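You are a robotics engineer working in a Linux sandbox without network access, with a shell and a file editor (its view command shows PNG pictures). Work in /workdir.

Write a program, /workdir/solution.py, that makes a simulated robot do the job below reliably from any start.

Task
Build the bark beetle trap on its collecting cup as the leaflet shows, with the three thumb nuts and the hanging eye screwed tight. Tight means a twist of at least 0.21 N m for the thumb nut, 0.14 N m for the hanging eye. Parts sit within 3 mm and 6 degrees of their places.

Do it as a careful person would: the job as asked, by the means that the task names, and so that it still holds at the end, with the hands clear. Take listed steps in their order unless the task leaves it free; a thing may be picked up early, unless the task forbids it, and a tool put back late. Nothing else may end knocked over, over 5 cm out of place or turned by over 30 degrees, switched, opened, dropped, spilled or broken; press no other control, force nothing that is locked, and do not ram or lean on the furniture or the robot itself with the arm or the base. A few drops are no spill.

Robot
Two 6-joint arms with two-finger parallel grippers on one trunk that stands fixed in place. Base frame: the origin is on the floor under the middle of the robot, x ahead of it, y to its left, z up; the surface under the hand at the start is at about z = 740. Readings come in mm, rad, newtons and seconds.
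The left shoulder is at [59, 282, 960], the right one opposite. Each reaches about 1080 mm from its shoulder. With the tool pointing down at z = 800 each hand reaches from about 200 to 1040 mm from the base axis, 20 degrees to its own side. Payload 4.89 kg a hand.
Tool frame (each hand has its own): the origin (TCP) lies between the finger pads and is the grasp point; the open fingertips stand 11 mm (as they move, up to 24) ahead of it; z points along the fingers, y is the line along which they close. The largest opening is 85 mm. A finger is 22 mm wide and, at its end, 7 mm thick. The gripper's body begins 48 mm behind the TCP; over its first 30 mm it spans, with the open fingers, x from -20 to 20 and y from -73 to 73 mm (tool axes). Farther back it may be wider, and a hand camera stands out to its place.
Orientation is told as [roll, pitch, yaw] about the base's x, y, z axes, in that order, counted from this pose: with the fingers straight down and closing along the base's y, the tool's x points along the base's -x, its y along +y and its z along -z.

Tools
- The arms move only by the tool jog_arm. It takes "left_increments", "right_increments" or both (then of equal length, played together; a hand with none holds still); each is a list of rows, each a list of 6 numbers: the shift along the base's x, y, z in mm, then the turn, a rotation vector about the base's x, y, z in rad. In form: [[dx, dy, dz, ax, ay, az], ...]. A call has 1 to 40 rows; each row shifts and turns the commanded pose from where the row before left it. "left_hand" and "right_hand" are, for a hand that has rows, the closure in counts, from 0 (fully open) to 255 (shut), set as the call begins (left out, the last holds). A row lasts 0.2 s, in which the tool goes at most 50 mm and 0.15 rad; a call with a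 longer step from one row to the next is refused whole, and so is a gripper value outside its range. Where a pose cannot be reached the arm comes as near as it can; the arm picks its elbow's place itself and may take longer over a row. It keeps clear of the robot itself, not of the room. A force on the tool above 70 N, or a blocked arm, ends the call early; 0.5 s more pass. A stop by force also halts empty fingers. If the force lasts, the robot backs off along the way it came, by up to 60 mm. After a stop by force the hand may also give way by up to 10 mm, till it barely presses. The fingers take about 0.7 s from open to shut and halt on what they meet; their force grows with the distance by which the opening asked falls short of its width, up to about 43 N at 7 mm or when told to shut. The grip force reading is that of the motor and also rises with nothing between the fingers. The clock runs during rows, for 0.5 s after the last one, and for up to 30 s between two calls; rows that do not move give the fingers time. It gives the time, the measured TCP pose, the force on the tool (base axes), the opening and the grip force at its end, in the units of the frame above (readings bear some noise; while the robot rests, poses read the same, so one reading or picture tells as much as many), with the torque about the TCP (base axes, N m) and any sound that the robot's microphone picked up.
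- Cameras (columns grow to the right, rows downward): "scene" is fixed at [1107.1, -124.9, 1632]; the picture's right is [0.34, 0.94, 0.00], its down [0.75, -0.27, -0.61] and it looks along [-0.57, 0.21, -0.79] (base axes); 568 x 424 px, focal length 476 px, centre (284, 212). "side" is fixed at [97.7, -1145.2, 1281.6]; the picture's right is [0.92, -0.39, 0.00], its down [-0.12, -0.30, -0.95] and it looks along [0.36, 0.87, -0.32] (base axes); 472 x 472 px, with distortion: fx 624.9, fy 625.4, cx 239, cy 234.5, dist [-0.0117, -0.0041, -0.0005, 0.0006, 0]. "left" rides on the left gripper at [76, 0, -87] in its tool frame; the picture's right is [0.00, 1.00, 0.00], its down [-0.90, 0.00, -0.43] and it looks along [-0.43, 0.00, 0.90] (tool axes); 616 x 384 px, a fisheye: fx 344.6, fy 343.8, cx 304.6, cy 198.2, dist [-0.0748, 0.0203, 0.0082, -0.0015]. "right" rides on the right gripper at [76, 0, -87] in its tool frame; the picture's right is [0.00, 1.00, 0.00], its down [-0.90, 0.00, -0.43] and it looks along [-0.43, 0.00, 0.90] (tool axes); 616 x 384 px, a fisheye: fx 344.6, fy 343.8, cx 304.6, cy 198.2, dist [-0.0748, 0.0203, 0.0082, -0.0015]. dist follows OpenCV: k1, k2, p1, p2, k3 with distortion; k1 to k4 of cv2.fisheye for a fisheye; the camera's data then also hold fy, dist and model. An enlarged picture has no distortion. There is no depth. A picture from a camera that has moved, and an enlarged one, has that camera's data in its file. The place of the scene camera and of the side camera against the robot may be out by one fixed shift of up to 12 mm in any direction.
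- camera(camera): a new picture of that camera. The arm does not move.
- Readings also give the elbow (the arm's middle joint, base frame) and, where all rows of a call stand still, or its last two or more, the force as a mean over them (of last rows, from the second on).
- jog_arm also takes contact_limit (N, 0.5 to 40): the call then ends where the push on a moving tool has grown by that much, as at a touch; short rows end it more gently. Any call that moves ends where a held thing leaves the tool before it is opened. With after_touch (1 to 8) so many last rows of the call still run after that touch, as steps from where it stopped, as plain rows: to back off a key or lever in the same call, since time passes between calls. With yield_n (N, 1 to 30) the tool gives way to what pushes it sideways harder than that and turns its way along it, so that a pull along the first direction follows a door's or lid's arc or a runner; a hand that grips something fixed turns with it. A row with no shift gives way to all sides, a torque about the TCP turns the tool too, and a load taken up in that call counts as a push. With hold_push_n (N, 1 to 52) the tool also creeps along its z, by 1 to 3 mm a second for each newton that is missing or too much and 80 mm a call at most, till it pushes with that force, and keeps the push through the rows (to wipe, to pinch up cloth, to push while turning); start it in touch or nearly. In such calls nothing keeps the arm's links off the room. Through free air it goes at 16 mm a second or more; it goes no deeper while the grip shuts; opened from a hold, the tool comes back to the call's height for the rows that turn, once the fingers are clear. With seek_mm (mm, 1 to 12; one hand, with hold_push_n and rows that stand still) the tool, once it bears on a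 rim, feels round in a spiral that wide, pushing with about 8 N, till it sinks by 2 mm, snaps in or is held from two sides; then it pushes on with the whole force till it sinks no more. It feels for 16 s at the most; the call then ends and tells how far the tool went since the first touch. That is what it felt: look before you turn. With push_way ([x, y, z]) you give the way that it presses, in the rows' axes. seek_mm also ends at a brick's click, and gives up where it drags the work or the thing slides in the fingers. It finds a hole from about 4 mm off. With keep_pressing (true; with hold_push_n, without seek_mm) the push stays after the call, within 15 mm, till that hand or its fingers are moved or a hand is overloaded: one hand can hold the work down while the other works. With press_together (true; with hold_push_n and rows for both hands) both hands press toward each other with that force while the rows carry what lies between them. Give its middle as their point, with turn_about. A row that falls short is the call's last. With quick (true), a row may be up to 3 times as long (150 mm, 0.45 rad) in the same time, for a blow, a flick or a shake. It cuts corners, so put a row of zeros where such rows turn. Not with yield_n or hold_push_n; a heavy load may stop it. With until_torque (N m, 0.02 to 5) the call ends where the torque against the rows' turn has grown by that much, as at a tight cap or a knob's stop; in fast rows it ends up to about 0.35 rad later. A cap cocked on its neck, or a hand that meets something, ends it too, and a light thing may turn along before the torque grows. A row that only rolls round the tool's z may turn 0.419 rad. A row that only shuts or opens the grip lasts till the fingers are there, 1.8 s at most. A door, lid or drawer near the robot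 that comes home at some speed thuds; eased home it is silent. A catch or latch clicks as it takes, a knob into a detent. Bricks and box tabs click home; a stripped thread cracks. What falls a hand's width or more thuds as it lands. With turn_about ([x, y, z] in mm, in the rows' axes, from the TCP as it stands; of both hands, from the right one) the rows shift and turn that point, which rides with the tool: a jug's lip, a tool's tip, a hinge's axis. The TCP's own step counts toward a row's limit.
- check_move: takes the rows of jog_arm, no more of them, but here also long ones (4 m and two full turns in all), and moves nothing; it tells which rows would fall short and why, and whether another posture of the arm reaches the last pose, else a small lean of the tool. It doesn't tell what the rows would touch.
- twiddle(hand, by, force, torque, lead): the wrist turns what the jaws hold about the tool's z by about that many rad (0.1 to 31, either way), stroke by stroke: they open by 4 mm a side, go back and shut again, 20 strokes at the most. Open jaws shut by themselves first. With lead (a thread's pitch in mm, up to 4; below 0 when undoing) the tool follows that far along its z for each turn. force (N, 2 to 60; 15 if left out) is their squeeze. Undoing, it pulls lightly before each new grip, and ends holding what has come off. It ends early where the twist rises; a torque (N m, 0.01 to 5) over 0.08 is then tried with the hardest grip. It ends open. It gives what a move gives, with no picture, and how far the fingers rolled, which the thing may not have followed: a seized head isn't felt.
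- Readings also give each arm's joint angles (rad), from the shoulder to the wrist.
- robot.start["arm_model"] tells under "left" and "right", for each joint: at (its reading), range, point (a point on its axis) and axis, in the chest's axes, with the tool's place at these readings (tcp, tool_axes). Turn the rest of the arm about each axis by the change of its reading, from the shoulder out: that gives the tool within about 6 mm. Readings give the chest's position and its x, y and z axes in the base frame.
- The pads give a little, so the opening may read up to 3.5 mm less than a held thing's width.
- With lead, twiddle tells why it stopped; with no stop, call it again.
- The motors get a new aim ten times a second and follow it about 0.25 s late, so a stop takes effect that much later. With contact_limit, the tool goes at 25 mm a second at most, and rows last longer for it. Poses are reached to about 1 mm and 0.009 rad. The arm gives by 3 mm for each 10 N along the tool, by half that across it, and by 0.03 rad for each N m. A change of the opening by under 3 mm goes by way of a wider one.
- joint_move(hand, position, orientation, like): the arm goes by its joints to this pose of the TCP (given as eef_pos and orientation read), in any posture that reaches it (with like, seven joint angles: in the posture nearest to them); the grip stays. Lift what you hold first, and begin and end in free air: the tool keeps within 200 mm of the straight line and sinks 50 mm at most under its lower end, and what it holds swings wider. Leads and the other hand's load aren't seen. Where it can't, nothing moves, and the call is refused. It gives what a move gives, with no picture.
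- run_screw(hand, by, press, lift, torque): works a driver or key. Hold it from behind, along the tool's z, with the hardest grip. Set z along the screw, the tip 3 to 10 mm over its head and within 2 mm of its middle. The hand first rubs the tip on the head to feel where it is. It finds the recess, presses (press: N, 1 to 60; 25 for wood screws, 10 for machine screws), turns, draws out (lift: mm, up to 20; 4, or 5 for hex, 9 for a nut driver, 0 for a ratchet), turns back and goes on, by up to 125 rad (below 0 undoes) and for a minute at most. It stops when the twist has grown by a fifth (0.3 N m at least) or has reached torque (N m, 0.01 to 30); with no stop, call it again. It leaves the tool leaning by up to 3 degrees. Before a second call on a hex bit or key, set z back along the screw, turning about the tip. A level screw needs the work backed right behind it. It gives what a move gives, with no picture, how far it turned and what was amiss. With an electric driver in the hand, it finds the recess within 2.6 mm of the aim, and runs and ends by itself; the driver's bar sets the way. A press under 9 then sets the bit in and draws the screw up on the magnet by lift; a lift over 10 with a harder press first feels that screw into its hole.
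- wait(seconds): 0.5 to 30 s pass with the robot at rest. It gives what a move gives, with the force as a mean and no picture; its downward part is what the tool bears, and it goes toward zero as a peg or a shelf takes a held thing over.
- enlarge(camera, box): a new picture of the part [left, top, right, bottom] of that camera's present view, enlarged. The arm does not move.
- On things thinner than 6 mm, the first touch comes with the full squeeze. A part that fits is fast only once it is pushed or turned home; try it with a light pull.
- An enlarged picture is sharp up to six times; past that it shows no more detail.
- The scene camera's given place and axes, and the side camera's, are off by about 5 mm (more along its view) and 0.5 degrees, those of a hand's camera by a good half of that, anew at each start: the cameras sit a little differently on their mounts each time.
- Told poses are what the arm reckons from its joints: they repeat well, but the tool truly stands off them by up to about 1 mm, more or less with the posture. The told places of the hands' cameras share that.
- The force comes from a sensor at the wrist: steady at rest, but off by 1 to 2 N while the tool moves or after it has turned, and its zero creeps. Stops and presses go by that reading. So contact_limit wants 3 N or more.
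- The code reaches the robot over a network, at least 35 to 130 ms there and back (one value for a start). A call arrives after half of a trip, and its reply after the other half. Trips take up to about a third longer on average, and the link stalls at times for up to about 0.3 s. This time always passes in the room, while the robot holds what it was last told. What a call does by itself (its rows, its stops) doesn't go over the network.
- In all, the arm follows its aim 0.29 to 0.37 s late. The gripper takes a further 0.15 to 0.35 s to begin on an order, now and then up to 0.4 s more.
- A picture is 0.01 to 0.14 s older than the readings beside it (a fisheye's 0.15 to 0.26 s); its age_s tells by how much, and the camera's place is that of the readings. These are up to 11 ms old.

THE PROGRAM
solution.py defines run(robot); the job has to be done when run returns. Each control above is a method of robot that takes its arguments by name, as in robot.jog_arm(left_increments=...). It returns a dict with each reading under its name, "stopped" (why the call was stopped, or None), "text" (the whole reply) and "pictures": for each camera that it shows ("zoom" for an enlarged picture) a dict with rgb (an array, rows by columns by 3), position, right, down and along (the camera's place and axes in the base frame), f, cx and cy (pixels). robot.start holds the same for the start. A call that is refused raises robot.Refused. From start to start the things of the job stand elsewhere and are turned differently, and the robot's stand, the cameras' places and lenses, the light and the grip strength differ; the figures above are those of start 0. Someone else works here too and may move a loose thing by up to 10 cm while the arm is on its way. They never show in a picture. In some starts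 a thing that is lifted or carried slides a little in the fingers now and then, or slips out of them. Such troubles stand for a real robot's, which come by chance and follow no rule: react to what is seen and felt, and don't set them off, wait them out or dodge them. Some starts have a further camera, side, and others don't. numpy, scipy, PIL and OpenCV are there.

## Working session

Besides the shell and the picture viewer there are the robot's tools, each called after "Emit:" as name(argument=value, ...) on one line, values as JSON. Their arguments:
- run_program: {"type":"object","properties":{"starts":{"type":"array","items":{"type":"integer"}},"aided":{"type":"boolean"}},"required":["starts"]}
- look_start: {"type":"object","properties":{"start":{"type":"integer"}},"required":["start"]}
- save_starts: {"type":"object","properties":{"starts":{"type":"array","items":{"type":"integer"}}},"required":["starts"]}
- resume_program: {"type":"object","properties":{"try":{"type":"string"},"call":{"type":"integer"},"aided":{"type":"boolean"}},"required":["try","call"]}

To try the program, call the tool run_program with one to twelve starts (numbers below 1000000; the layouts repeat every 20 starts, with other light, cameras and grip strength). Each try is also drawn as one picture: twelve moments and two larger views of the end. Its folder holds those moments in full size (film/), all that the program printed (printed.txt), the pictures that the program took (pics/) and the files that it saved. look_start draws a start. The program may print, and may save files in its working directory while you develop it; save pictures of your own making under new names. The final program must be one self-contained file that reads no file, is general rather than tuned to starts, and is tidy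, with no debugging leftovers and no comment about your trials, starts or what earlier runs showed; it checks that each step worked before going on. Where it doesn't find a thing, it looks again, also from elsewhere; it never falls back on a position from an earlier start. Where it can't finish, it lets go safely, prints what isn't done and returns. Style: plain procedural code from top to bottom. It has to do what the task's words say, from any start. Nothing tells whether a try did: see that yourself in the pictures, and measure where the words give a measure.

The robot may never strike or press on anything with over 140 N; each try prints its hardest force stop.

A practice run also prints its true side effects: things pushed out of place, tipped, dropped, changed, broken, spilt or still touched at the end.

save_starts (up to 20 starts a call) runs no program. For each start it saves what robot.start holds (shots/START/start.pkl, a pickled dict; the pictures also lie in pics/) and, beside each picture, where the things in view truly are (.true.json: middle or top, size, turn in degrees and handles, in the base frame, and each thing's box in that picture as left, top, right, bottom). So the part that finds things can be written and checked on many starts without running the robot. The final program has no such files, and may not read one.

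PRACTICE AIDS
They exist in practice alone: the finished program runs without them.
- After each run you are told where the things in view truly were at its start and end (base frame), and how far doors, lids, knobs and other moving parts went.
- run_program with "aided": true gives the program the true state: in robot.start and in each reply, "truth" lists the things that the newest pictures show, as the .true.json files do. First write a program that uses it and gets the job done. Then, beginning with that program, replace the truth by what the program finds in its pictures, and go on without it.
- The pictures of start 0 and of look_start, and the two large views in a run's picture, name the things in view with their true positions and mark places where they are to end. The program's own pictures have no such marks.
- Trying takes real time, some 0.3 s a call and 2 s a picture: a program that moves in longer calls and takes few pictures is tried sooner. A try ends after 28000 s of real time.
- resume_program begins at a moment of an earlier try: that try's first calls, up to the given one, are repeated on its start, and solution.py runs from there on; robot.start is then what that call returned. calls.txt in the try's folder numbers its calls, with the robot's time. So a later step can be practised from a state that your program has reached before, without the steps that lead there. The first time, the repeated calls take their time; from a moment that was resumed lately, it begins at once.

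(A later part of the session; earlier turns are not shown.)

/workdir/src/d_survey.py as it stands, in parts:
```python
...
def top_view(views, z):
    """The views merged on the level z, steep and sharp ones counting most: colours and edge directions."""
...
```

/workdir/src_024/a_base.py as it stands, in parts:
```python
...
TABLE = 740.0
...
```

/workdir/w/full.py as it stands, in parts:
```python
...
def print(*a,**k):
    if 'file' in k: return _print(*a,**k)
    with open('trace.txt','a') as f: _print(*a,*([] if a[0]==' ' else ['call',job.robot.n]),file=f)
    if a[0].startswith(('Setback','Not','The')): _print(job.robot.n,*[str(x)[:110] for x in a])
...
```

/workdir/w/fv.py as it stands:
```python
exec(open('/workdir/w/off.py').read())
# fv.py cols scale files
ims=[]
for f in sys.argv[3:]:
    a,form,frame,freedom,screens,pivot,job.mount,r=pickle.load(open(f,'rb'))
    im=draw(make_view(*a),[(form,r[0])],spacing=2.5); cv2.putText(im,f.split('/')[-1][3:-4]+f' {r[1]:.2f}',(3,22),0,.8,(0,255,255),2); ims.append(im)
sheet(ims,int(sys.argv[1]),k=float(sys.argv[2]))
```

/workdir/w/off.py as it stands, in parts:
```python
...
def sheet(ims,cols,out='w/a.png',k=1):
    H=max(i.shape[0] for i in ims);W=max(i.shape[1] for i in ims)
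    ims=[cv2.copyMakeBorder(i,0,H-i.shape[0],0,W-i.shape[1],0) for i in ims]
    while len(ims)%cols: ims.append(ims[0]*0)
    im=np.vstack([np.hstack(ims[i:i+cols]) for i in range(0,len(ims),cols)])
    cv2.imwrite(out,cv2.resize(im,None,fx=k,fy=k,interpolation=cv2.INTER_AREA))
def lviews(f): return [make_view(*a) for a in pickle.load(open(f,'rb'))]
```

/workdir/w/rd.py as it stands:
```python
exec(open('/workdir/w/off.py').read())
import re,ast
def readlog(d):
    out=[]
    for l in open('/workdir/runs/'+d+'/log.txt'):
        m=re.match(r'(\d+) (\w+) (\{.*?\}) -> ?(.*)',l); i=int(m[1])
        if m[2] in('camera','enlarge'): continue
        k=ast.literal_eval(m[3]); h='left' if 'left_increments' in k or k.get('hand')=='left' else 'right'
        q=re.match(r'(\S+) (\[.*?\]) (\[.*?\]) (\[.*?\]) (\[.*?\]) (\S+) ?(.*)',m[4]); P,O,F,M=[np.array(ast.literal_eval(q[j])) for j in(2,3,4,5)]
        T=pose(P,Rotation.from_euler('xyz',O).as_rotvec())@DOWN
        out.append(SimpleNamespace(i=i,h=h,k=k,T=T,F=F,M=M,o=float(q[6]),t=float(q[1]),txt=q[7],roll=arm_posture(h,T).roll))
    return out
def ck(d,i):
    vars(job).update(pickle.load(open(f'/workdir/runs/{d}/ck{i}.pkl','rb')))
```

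View /workdir/w/a.png

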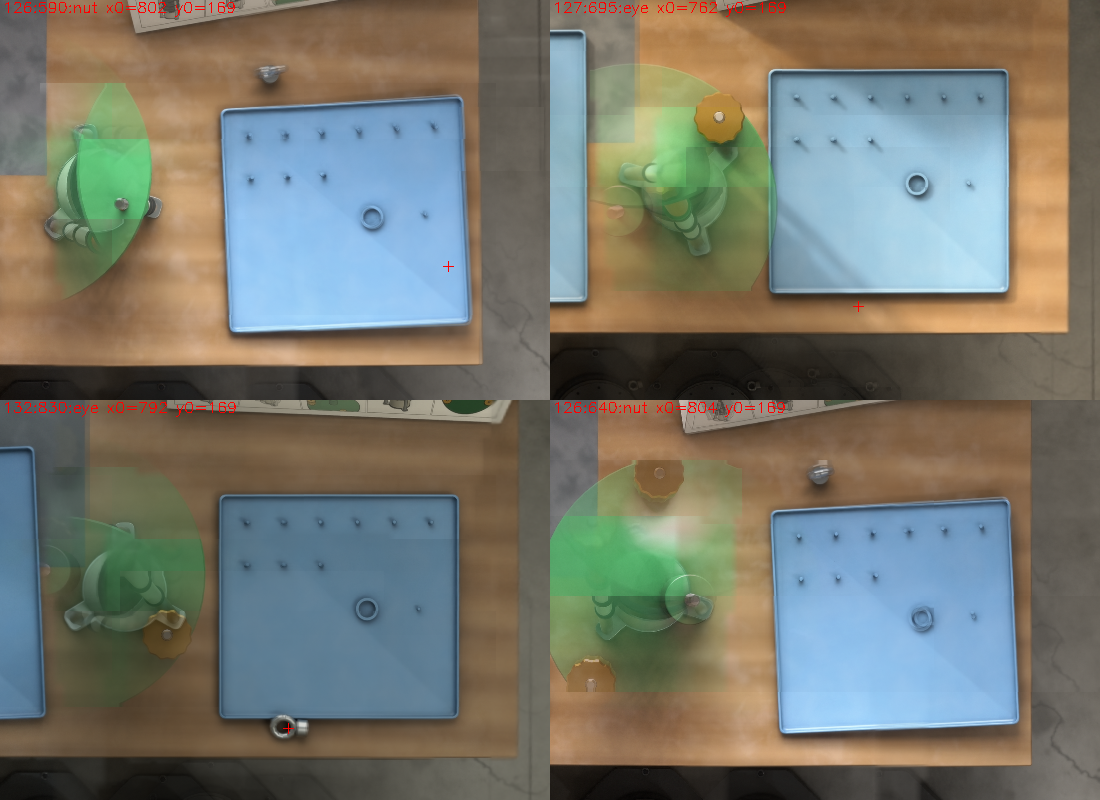

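```bash
cd /workdir && python3 - <<'E'
exec(open('/workdir/w/rd.py').read())
ims=[]
for n in ('063','592'):
    ck('026_start126','r'+n); views=lviews(f'runs/026_start126/views{n}.pkl')
    ims.append(np.uint8(top_view(views,TABLE+10).colour)[520::-1,::-1,::-1])
sheet(ims,1,k=.8)
E
grep -n "heard" runs/026_start126/log.txt | cut -c1-12,180-330 | head; python3 w/l.py 026_start126 538 542 | cut -c1-150
```

```text
168:168 jog_01] 27.9 right joints allow a turn about the tool's z of: [2.967, -2.967] heard: thud
538 R 1x[0 0 0|0.00] o42 > 520.0 99.7 1010.7 | .00 .00 3.03 F -0 -0 0 M .07 -.02 .00 o 42.5  
539 R 6x[0 0 75|0.00]  > 519.5 99.7 1084.9 | .00 .00 3.03 F 0 -0 -0 M .03 .01 .01 o 42.9  ## Fitted: thumb nut. call 539 | ## install nut real 2679 ca
540 R 33x[-51 -493 0|-4.25] o85 > 468.9 -392.4 1085.1 | .00 .00 -1.22 F 4 -0 -8 M .14 .48 -.10 o 85.1  
541 R 10x[0 0 -235|0.00]  > 468.8 -391.9 850.2 | .00 .00 -1.22 F 4 -0 -8 M .13 .53 -.09 o 85.1  
542 pic locate .10 [ -.68 .82 -1.46 1.63 3.58 -92.15] | locate .10 [ 1.9 1.43 -2. -15.63 43.75 -8.48] | ## Setback: the thumb nut is not where it was.
```

View /workdir/w/a.png

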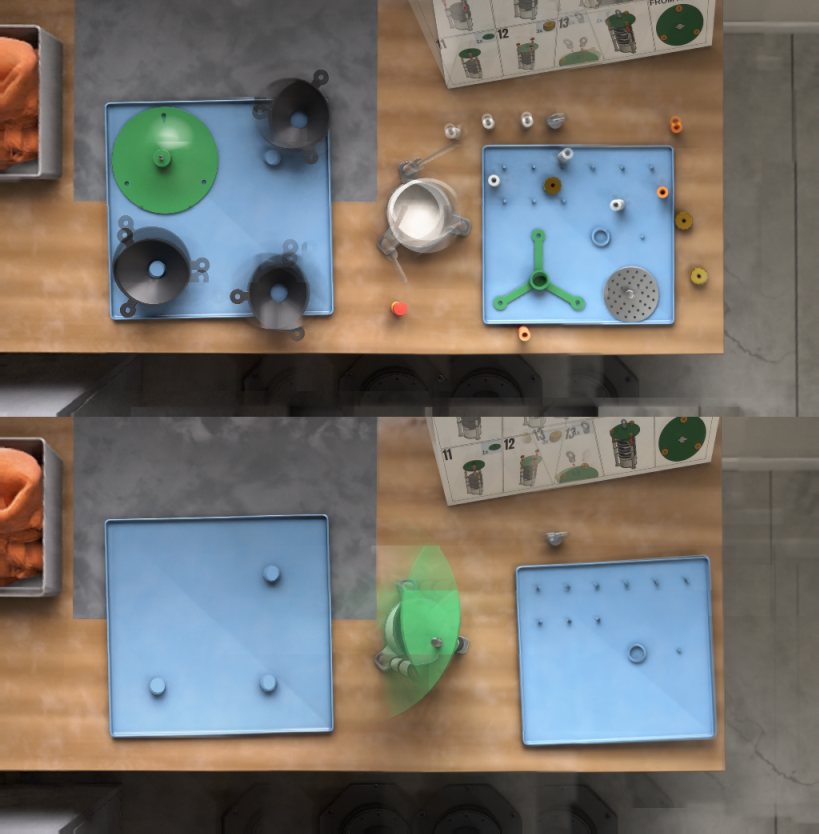

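```bash
cd /workdir && ls runs/026_start126/film runs/026_start126/*locate* | tail -20 | tr '\n' ' '; python3 - <<'E'
exec(open('/workdir/w/rd.py').read())
im=cv2.imread('runs/026_start126/film.png'); print(im.shape)
fs=sorted(glob.glob('runs/026_start126/film/*'))
print(cv2.imread(fs[-1]).shape)
cv2.imwrite('w/b.png',cv2.imread(fs[-1]))
E
python3 w/fv.py 4 .45 $(ls runs/026_start126/*locate* | tail -4)
```

```text
runs/026_start126/fit406_147_locate.pkl runs/026_start126/fit472_162_locate.pkl runs/026_start126/fit542_177_locate.pkl runs/026_start126/fit542_178_locate.pkl runs/026_start126/fit595_186_locate.pkl runs/026_start126/fit595_187_locate.pkl  runs/026_start126/film: 00_0s.png 01_53s.png 02_93s.png 03_173s.png 04_254s.png 05_355s.png 06_548s.png 07_755s.png 08_987s.png 09_1155s.png 10_1353s.png 11_1503s.png (1000, 1280, 3)
(400, 640, 3)
```

View /workdir/w/a.png

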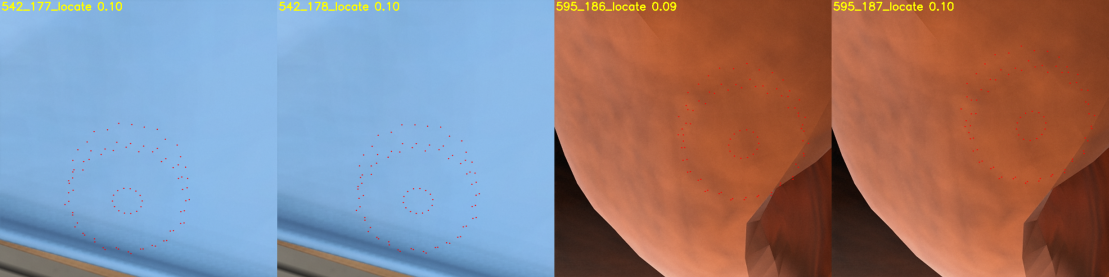

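View /workdir/w/b.png

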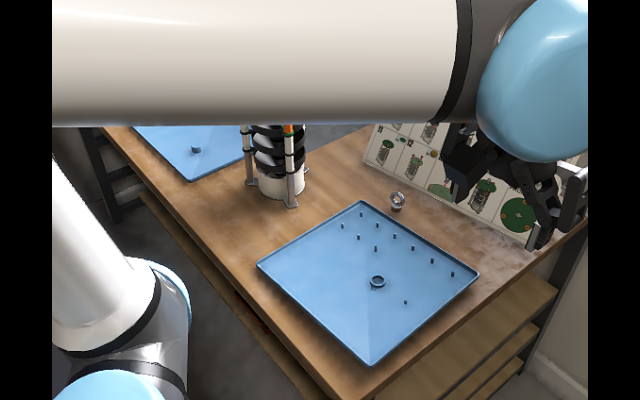

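```bash
cd /workdir && cat src/a_base.py src/b_shapes.py src/c_vision.py
```

```text
"""Builds the bark beetle trap on its collecting cup, in the order of the leaflet.

Lengths are in mm and angles in rad. A pose is a 4 x 4 matrix. A part's own frame has its origin
in the middle of its underside and its z along its axis.
"""
from types import SimpleNamespace

import cv2
import numpy as np
from numpy.lib.stride_tricks import sliding_window_view
from scipy.optimize import least_squares
from scipy.spatial import KDTree
from scipy.spatial.transform import Rotation

HANDS = ("left", "right")
SIDE = {"left": 1.0, "right": -1.0}
OTHER = {"left": "right", "right": "left"}
TABLE = 740.0
TRAY_FLOOR = 4.0
THIRD = 2 * np.pi / 3
ROD_CIRCLE = 70.0
ROD_XY = [(ROD_CIRCLE * np.cos(i * THIRD), ROD_CIRCLE * np.sin(i * THIRD)) for i in range(3)]
ROD_TOP = 256.0
SLEEVE_TOP = 90.0
LUG_BOTTOM = 52.0
PLATE = 4.0
STUD_TOP = 44.0
BOSS_TOP = 34.0
HEIGHT = {"cup": 60.0, "sieve": 24.0, "funnel": 56.0, "short": 40.0, "long": 50.0, "holder": 22.0,
          "vial": 40.0, "roof": STUD_TOP, "nut": 16.0, "eye": 46.0}
RADIUS = {"cup": 84.0, "sieve": 44.0, "funnel": 81.0, "short": 8.0, "long": 8.0, "holder": 81.0,
          "vial": 10.0, "roof": 84.0, "nut": 14.0, "eye": 17.5}
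NAME = {"cup": "collecting cup", "sieve": "drain sieve", "funnel": "funnel", "short": "short spacer",
        "long": "long spacer", "holder": "lure holder", "vial": "lure vial", "roof": "roof", "nut": "thumb nut",
        "eye": "hanging eye"}
# Of the threaded parts: how far they screw down, and the twist (N m) that counts as tight.
THREAD = {"nut": 6.0, "eye": 3.0}
TIGHT = {"nut": 0.21, "eye": 0.14}

job = SimpleNamespace()


class Setback(Exception):
    """Something did not go as it should; the step may be tried again."""


class GiveUp(Exception):
    """A step has failed too often."""


# ---------------------------------------------------------------- geometry

def pose(position=(0, 0, 0), turn=(0, 0, 0)):
    result = np.eye(4)
    result[:3, :3] = Rotation.from_rotvec(turn).as_matrix()
    result[:3, 3] = position
    return result


def yawed(angle):
    return pose(turn=(0, 0, angle))


def up(height):
    return pose((0, 0, height))


def apply(frame, points):
    return np.asarray(points, float) @ frame[:3, :3].T + frame[:3, 3]


def inverse(frame):
    return np.linalg.inv(frame)


def unit(vectors):
    return vectors / (np.linalg.norm(vectors, axis=-1, keepdims=True) + 1e-12)


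def step_between(first, second):
    """The shift and the turn, in base axes, that lead from one pose to another."""
    turn = Rotation.from_matrix(second[:3, :3] @ first[:3, :3].T).as_rotvec()
    return np.r_[second[:3, 3] - first[:3, 3], turn]


def stepped(frame, step):
    result = pose(turn=step[3:]) @ frame
    result[:3, 3] = frame[:3, 3] + step[:3]
    return result


def apart(first, second):
    return float(np.linalg.norm(first[:2, 3] - second[:2, 3]))


def lean_of(frame):
    return float(np.arccos(np.clip(frame[2, 2], -1, 1)))


def levelled(frame):
    return pose(frame[:3, 3], (0, 0, np.arctan2(frame[1, 0], frame[0, 0])))


def at_height(frame, z):
    return up(z - frame[2, 3]) @ frame


def spins(frame, step, span=2 * np.pi):
    return [frame @ yawed(angle) for angle in np.arange(0, span - 0.01, step)]


def end_for_end(kind, frame):
    return frame @ pose((0, 0, HEIGHT[kind]), (np.pi, 0, 0))


def stands(part):
    return lean_of(part.frame) < 0.1


def lies(part):
    return lean_of(part.frame) > 1.2


def middle_of(part):
    return apply(part.frame, (0, 0, HEIGHT[part.kind] / 2))


# ---------------------------------------------------------------- the shapes of the parts

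def shape(drums=(), bores=(), rings=(), bars=(), solids=(), hoop=None, lobes=0.0):
    """Drums and the bores through them are (x, y, r, bottom, top); solids are drums that only hide edges.
    Rings (x, y, r, z) and bars (two points) are further edges; a hoop (z, radius, tube radius) stands upright.
    Lobes is the depth of twelve waves in the rings, as a share of their radius."""
    return SimpleNamespace(drums=list(drums), bores=list(bores), rings=list(rings), bars=list(bars),
                           solids=list(drums) + list(solids), hoop=hoop, lobes=lobes)


def at_rods(*figures, places=ROD_XY):
    return [(x, y, *figures) for x, y in places]


def spokes(inner, outer, half_width, z):
    return [apply(yawed(i * THIRD), [(inner, y, z), (outer, y, z)])
            for i in range(3) for y in (-half_width, half_width)]


def rods_shape(bare_from, places=ROD_XY, top=ROD_TOP):
    return shape(drums=at_rods(3.0, bare_from, top - 2.0, places=places), rings=at_rods(2.0, top, places=places))


def spacer_shape(length):
    return shape(drums=[(0, 0, 8.0, 0, length)], rings=[(0, 0, 4.4, 0), (0, 0, 4.4, length)])


SHAPES = {
    "cup": shape(drums=at_rods(7.5, 4.0, SLEEVE_TOP) + rods_shape(SLEEVE_TOP).drums, solids=[(0, 0, 51.0, 0, 60.0)],
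                 rings=[(0, 0, 52.0, 60.0), (0, 0, 46.7, 60.0)] + rods_shape(SLEEVE_TOP).rings),
    "sieve": shape(drums=[(0, 0, 7.0, 4.0, 23.0), (0, 0, 42.9, -0.5, 4.0)]),
    "funnel": shape(drums=[(0, 0, 55.0, 39.0, 56.0)] + at_rods(10.5, LUG_BOTTOM, 56.0),
                    bores=[(0, 0, 53.2, 41.0, 56.0)] + at_rods(3.7, 53.2, 56.0),
                    solids=[(0, 0, 52.0, 37.0, 40.0), (0, 0, 34.0, 24.0, 37.0), (0, 0, 15.5, 0, 24.0)]),
    "holder": shape(drums=[(0, 0, 15.0, 0, 22.0)] + at_rods(10.5, 0, PLATE), bores=at_rods(3.7, 1.2, PLATE),
                    bars=spokes(18, 60, 6.0, PLATE), rings=[(0, 0, 11.85, 22.0)]),
    "roof": shape(drums=[(0, 0, 12.8, 15.5, BOSS_TOP - 0.3), (0, 0, 84.0, 1, PLATE), (0, 0, 3.0, BOSS_TOP, STUD_TOP - 1.5)],
                  bores=at_rods(3.7, 1.0, 4.7), rings=[(0, 0, 2.0, STUD_TOP)]),
    "short": spacer_shape(40.0),
    "long": spacer_shape(50.0),
    "vial": shape(drums=[(0, 0, 10.0, 0, 39.5)], rings=[(0, 0, 10.0, 28.0)]),
    "nut": shape(drums=[(0, 0, 13.4, 4.0, 15.0)], rings=[(0, 0, 3.1, 16.0)]),
    "eye": shape(drums=[(0, 0, 11.0, 0, 12.0)], hoop=(29.0, 13.5, 4.0)),
}
CLOSE_SHAPES = dict(SHAPES, nut=shape(rings=[(0, 0, 3.2, 16.0), (0, 0, 12.6, 16.0), (0, 0, 13.45, 15.0), (0, 0, 13.45, 4.0)],
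                                      solids=[(0, 0, 12.8, 4.0, 15.0)], lobes=0.04))


def trap_shape():
    """The cup with all that has been fitted to it."""
    whole = shape()
    for kind, (dx, dy, dz) in [("cup", (0, 0, 0))] + [(part.kind, part.seat[:3, 3]) for part in job.fitted]:
        whole.bars += [bar + (dx, dy, dz) for bar in SHAPES[kind].bars]
        for name in ("drums", "bores", "rings", "solids"):
            getattr(whole, name).extend((x + dx, y + dy, radius, *(z + dz for z in levels))
                                        for x, y, radius, *levels in getattr(SHAPES[kind], name))
    return whole


def covers():
    """The fitted parts that overhang the cup, from the lowest up."""
    return [part for part in job.fitted if part.kind in ("funnel", "roof")]


def hidden_by(form, points, eye):
    """Which points the form's solids hide from the eye; all in the form's frame."""
    hidden = np.zeros(len(points), bool)
    rays = eye - points + 1e-9
    for x, y, radius, bottom, top in form.solids:
        start = points[:, :2] - (x, y)
        a = (rays[:, :2] ** 2).sum(1)
        b = (start * rays[:, :2]).sum(1)
        root = np.sqrt(np.maximum(b * b - a * ((start ** 2).sum(1) - (radius - 0.05) ** 2), 0))
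        caps = np.sort((np.array([[bottom + 0.05], [top - 0.05]]) - points[:, 2]) / rays[:, 2], axis=0)
        enters = np.maximum(np.maximum((-b - root) / a, caps[0]), 0)
        leaves = np.minimum(np.minimum((-b + root) / a, caps[1]), 1)
        blocked = enters < leaves
        for bore in form.bores:
            if bottom <= bore[3] < top and np.hypot(bore[0] - x, bore[1] - y) + bore[2] < radius:
                ends = points[:, :2] + np.array([enters, leaves])[..., None] * rays[:, :2]
                blocked &= np.linalg.norm(ends - bore[:2], axis=2).max(0) > bore[2] + 0.01
        hidden |= blocked
    if form.hoop:
        offsets = hoop_line(form.hoop, 24)[0][None] - points[:, None]
        along = np.maximum((offsets * unit(rays)[:, None]).sum(2), 0)
        gaps = np.linalg.norm(offsets - along[..., None] * unit(rays)[:, None], axis=2)
        hidden |= gaps.min(1) < form.hoop[2] - 0.2
    return hidden


def hoop_line(hoop, count):
    angles = np.linspace(0, 2 * np.pi, count, endpoint=False)
    cos, sin = np.cos(angles), np.sin(angles)
    return np.c_[hoop[1] * cos, 0 * cos, hoop[0] + hoop[1] * sin], np.c_[-sin, 0 * cos, cos]


def outline(form, eye, spacing):
    """Points on the edges that the eye sees, with their directions; all in the form's frame."""
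    points, directions = [], []
    rings = form.rings + [(x, y, radius, z) for x, y, radius, *ends in form.drums + form.bores for z in ends]
    bars = list(form.bars)
    for x, y, radius, bottom, top in form.drums:
        distance = np.hypot(eye[0] - x, eye[1] - y)
        if distance > 1.5 * radius:
            for sign in (-1, 1):
                angle = np.arctan2(eye[1] - y, eye[0] - x) + sign * np.arccos(radius / distance)
                foot = (x + radius * np.cos(angle), y + radius * np.sin(angle))
                bars.append(np.array([(*foot, bottom), (*foot, top)]))
    for x, y, radius, z in rings:
        angles = np.linspace(0, 2 * np.pi, max(14, int(20 * np.sqrt(radius) / spacing)), endpoint=False)
        cos, sin = np.cos(angles), np.sin(angles)
        radii, slope = radius * (1 + form.lobes * np.cos(12 * angles)), -12 * form.lobes * np.sin(12 * angles)
        points.append(np.c_[x + radii * cos, y + radii * sin, z + 0 * cos])
        directions.append(unit(np.c_[slope * cos - sin, slope * sin + cos, 0 * cos]))
    for start, end in bars:
        count = int(np.linalg.norm(np.cross(end - start, unit(eye - end))) / spacing) + 1
        points.append(start + np.outer((np.arange(count) + 0.5) / count, end - start))
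        directions.append(np.tile(unit(end - start), (count, 1)))
    if form.hoop:
        middles, tangents = hoop_line(form.hoop, int(2 * np.pi * form.hoop[1] / spacing))
        for sign in (-1, 1):
            points.append(middles + sign * form.hoop[2] * unit(np.cross(tangents, eye - middles)))
            directions.append(tangents)
    points, directions = np.vstack(points), np.vstack(directions)
    seen = ~hidden_by(form, points, eye)
    return points[seen], directions[seen]


# ---------------------------------------------------------------- measuring in pictures

def fingertip(opening):
    """How far the fingertips stand ahead of the TCP."""
    return np.sqrt(57.0 ** 2 - (opening / 2 - 5.0) ** 2) - 32.0


def make_view(picture, hand, tool, opening):
    return SimpleNamespace(lens=picture, rgb=picture["rgb"], hand=hand, tool=tool, opening=opening, fields={})


def camera_of(view):
    return view.tool @ job.mount[view.hand]


def pixels(lens, points):
    """Where points, given in the camera's frame, fall in its picture."""
    x, y, z = np.atleast_2d(points).T
    if lens.get("model") == "fisheye":
        radius = np.hypot(x, y) + 1e-9
        angle = np.arctan2(radius, z)
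        scale = angle * np.polyval([*lens["dist"][::-1], 1.0], np.minimum(angle, 1.3) ** 2) / radius
    else:
        scale = 1 / np.maximum(z, 1.0)
    return np.c_[lens["cx"] + lens["f"] * x * scale, lens["cy"] + lens.get("fy", lens["f"]) * y * scale] - 0.5


def project(view, points):
    return pixels(view.lens, apply(inverse(camera_of(view)), points))


def in_sight(view, points):
    """Which points lie inside the picture and are not behind a finger."""
    spots = project(view, points)
    seen = np.all((spots > 3) & (spots < np.array(view.rgb.shape[1::-1]) - 4), axis=1)
    to_tool = inverse(view.tool)
    start = apply(to_tool, points)
    rays = apply(to_tool, camera_of(view)[:3, 3]) - start + 1e-9
    half, tip = view.opening / 2, fingertip(view.opening)
    for sign in (-1, 1):
        for box in ([(-12, sign * (half + 0.3), tip - 38), (12, sign * (half + 13), tip + 1)],
                    [(-20, sign * half, -90), (20, sign * (half + 40), tip - 38)]):
            cuts = np.sort((np.array(box)[:, None] - start) / rays, axis=0)
            seen &= np.maximum(cuts[0].max(1), 0) > cuts[1].min(1)
    return seen


def edges_in_view(view, form, frame, spacing, screens=()):
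    """The visible edge points (in the form's frame), their pixels and their normals in the picture."""
    eye = camera_of(view)[:3, 3]
    points, directions = outline(form, apply(inverse(frame), eye), spacing)
    placed = apply(frame, points)
    seen = in_sight(view, placed)
    for other, other_frame in screens:
        seen &= ~hidden_by(other, apply(inverse(other_frame), placed), apply(inverse(other_frame), eye))
    spots = project(view, placed)
    along = unit(project(view, apply(frame, points + 0.1 * directions)) - spots)
    return points[seen], spots[seen], np.c_[-along[:, 1], along[:, 0]][seen]


def pixels_per_mm(view, point):
    camera = camera_of(view)
    spots = project(view, [point, point + camera[:3, 0], point + camera[:3, 1]])
    return float(np.linalg.norm(spots[1:] - spots[0], axis=1).mean())


def gradients(rgb, blur):
    smooth = cv2.GaussianBlur(rgb.astype(np.float32), (0, 0), blur)
    return cv2.Sobel(smooth, cv2.CV_32F, 1, 0) / 8, cv2.Sobel(smooth, cv2.CV_32F, 0, 1) / 8


def direction_field(rgb):
    """The edge normal at each pixel as cosine and sine of twice its angle; short where the edge is faint."""
    gx, gy = gradients(rgb, 0.7)
    xx, yy, xy = (gx * gx).sum(2), (gy * gy).sum(2), (gx * gy).sum(2)
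    faint = 10 + 0.3 * cv2.blur(rgb.max(2).astype(np.float32), (5, 5))
    return np.dstack([xx - yy, 2 * xy]) / (xx + yy + faint)[..., None]


def shrunk_field(view, shrink):
    if shrink not in view.fields:
        small = cv2.resize(view.rgb, None, fx=1 / shrink, fy=1 / shrink, interpolation=cv2.INTER_AREA)
        view.fields[shrink] = direction_field(small)
    return view.fields[shrink]


def doubled(normals):
    """Edge normals in the form of the direction field, weighted to give a mean."""
    return np.c_[normals[:, 0] ** 2 - normals[:, 1] ** 2, 2 * normals[:, 0] * normals[:, 1]] / len(normals)


def edge_response(field, offsets, normals):
    """At each pixel, how well the field agrees with edges at these offsets from it."""
    size = int(np.abs(offsets).max()) + 2
    kernel = np.zeros((2 * size + 1, 2 * size + 1, 2), np.float32)
    cols, rows = (np.rint(offsets).astype(int) + size).T
    np.add.at(kernel, (rows, cols), doubled(normals))
    return sum(cv2.filter2D(field[..., i], -1, kernel[..., i], borderType=cv2.BORDER_CONSTANT) for i in (0, 1))


def search(view, form, guesses, reach, grain=0.6):
    """Slides each guessed pose level by up to reach; gives the best score and its pose."""
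    best = (0.0, guesses[0])
    for guess in guesses:
        points, spots, normals = edges_in_view(view, form, guess, max(2.0, 2 * grain))
        if len(points) < 10:
            continue
        middle = apply(guess, points.mean(0))
        scale = pixels_per_mm(view, middle)
        shrink = max(1, int(round(grain * scale)))
        span = int(1.2 * reach * scale / shrink) + 1
        field = cv2.copyMakeBorder(shrunk_field(view, shrink), span, span + 1, span, span + 1, cv2.BORDER_CONSTANT)
        cols, rows = ((spots + 0.5) / shrink).astype(int).T
        patches = sliding_window_view(field, (2 * span + 1, 2 * span + 1, 2))[rows, cols, 0]
        response = (patches.reshape(len(points), -1, 2) @ np.float32(doubled(normals))[..., None]).sum((0, 2))
        slopes = (project(view, middle + np.eye(3)[:2]) - project(view, middle)) / shrink
        shifts = (np.indices(patches.shape[1:3])[::-1].reshape(2, -1).T - span) @ inverse(slopes)
        peak = np.argmax(response - 2 * (np.linalg.norm(shifts, axis=1) > reach))
        if response[peak] > best[0]:
            best = (float(response[peak]), pose((*shifts[peak], 0)) @ guess)
    return best


def match_edges(view, form, frame, span, screens=()):
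    """For each edge point of the form, the nearest clear edge of the picture within span mm of it."""
    points, spots, normals = edges_in_view(view, form, frame, 0.7, screens)
    if len(points) == 0:
        return SimpleNamespace(view=view, points=points, spots=spots, normals=normals, scale=1.0, expected=1)
    scale = pixels_per_mm(view, apply(frame, points.mean(0)))
    if "gradients" not in view.fields:
        view.fields["gradients"] = gradients(view.rgb, 1.0)
    width = max(2.5, span * scale)
    offsets = np.arange(-np.ceil(width) - 0.5, np.ceil(width) + 0.6, 0.5)
    samples = (spots[:, None] + offsets[:, None] * normals[:, None]).astype(np.float32)
    gx, gy = (cv2.remap(g, samples, None, cv2.INTER_CUBIC) for g in view.fields["gradients"])
    nx, ny = normals[:, 0, None, None], normals[:, 1, None, None]
    across = np.linalg.norm(gx * nx + gy * ny, axis=2)
    along = np.linalg.norm(gy * nx - gx * ny, axis=2)
    before, here, after = across[:, :-2], across[:, 1:-1], across[:, 2:]
    is_edge = (here >= before) & (here > after) & (here > 2.0) & (here > 1.5 * along[:, 1:-1])
    merit = is_edge * here / (here + 8.0) * np.exp(-(offsets[1:-1] / width) ** 2)
    pick = (np.arange(len(points)), merit.argmax(1))
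    fine = 0.25 * (before - after)[pick] / np.minimum((before + after - 2 * here)[pick], -1e-6)
    spots = spots + (offsets[1:-1][pick[1]] + fine)[:, None] * normals
    found = merit[pick] > 0
    return SimpleNamespace(view=view, points=points[found], spots=spots[found], normals=normals[found],
                           scale=scale, expected=len(points))


def misfit(match, frame):
    """The distances in mm between the form's edges and those matched to them."""
    return ((project(match.view, apply(frame, match.points)) - match.spots) * match.normals).sum(1) / match.scale


def weighed(matches, frame, span):
    """All misfits, scaled to count as a few dozen independent ones; those far out count little."""
    errors = np.concatenate([misfit(match, frame) for match in matches])
    return errors / np.hypot(span / 4, errors / 2) * 5 / np.sqrt(len(errors) + 25)


def agreement(matches, frame):
    """The share of the form's edges that the pictures show where they should be."""
    close = sum((np.abs(misfit(match, frame)) < max(0.3, 0.8 / match.scale)).sum() for match in matches)
    return close / max(30, sum(match.expected for match in matches))


def explore(view, form, frame, freedom, pivot, screens):
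    """Tries many poses within the freedom on ever finer pictures; gives the best one in units of the freedom."""
    points, spots, normals = edges_in_view(view, form, frame, 2.0, screens)
    if len(points) < 10:
        return np.zeros(6)
    scale = pixels_per_mm(view, apply(frame, points.mean(0)))
    local = apply(inverse(pivot) @ frame, points)

    def spots_at(trials):
        steps = trials * freedom
        placed = local @ Rotation.from_rotvec(-steps[:, 3:]).as_matrix() + steps[:, None, :3]
        return project(view, apply(pivot, placed.reshape(-1, 3))).reshape(len(trials), -1, 2)

    slopes = ((spots_at(0.1 * np.eye(6)) - spots) * normals).sum(2) / (0.1 * scale)
    random = np.random.default_rng(0)
    trials = 1.5 * random.normal(size=(1500, 6))
    for grain in (1.6, 1.2, 0.9, 0.7, 0.5, 0.4, 0.3):
        shrink = max(1, int(round(scale * grain)))
        cells = np.float32((spots_at(trials) + 0.5) / shrink - 0.5)
        scores = (cv2.remap(shrunk_field(view, shrink), cells, None, cv2.INTER_LINEAR) * doubled(normals)).sum((1, 2))
        best = trials[np.argsort(0.004 * (trials ** 2).sum(1) - scores)[:30]]
        spread = inverse(slopes @ slopes.T / len(points) / (0.35 * grain) ** 2 + 4 * np.eye(6))
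        trials = np.vstack([best, np.repeat(best, 20, axis=0) + random.multivariate_normal(np.zeros(6), spread, 600)])
    return best[0]


def fit(view, form, frame, freedom, screens=(), pivot=None, near=False):
    """Fits the form to the picture's edges; gives the pose and its agreement with them.
    Freedom is how far it is likely to have shifted along and turned about the pivot's axes."""
    pivot = pose(frame[:3, 3]) if pivot is None else pivot
    local = inverse(pivot) @ frame

    def moved(values):
        return pivot @ pose(*np.split(values * freedom, 2)) @ local

    values = np.zeros(6) if near else explore(view, form, frame, freedom, pivot, screens)
    for span in (0.8, 0.5, 0.35):
        matches = [match_edges(view, form, moved(values), span, screens)]
        values = least_squares(lambda v: np.r_[weighed(matches, moved(v), span), v], values, method="lm").x
    return moved(values), agreement(matches, moved(values))
```

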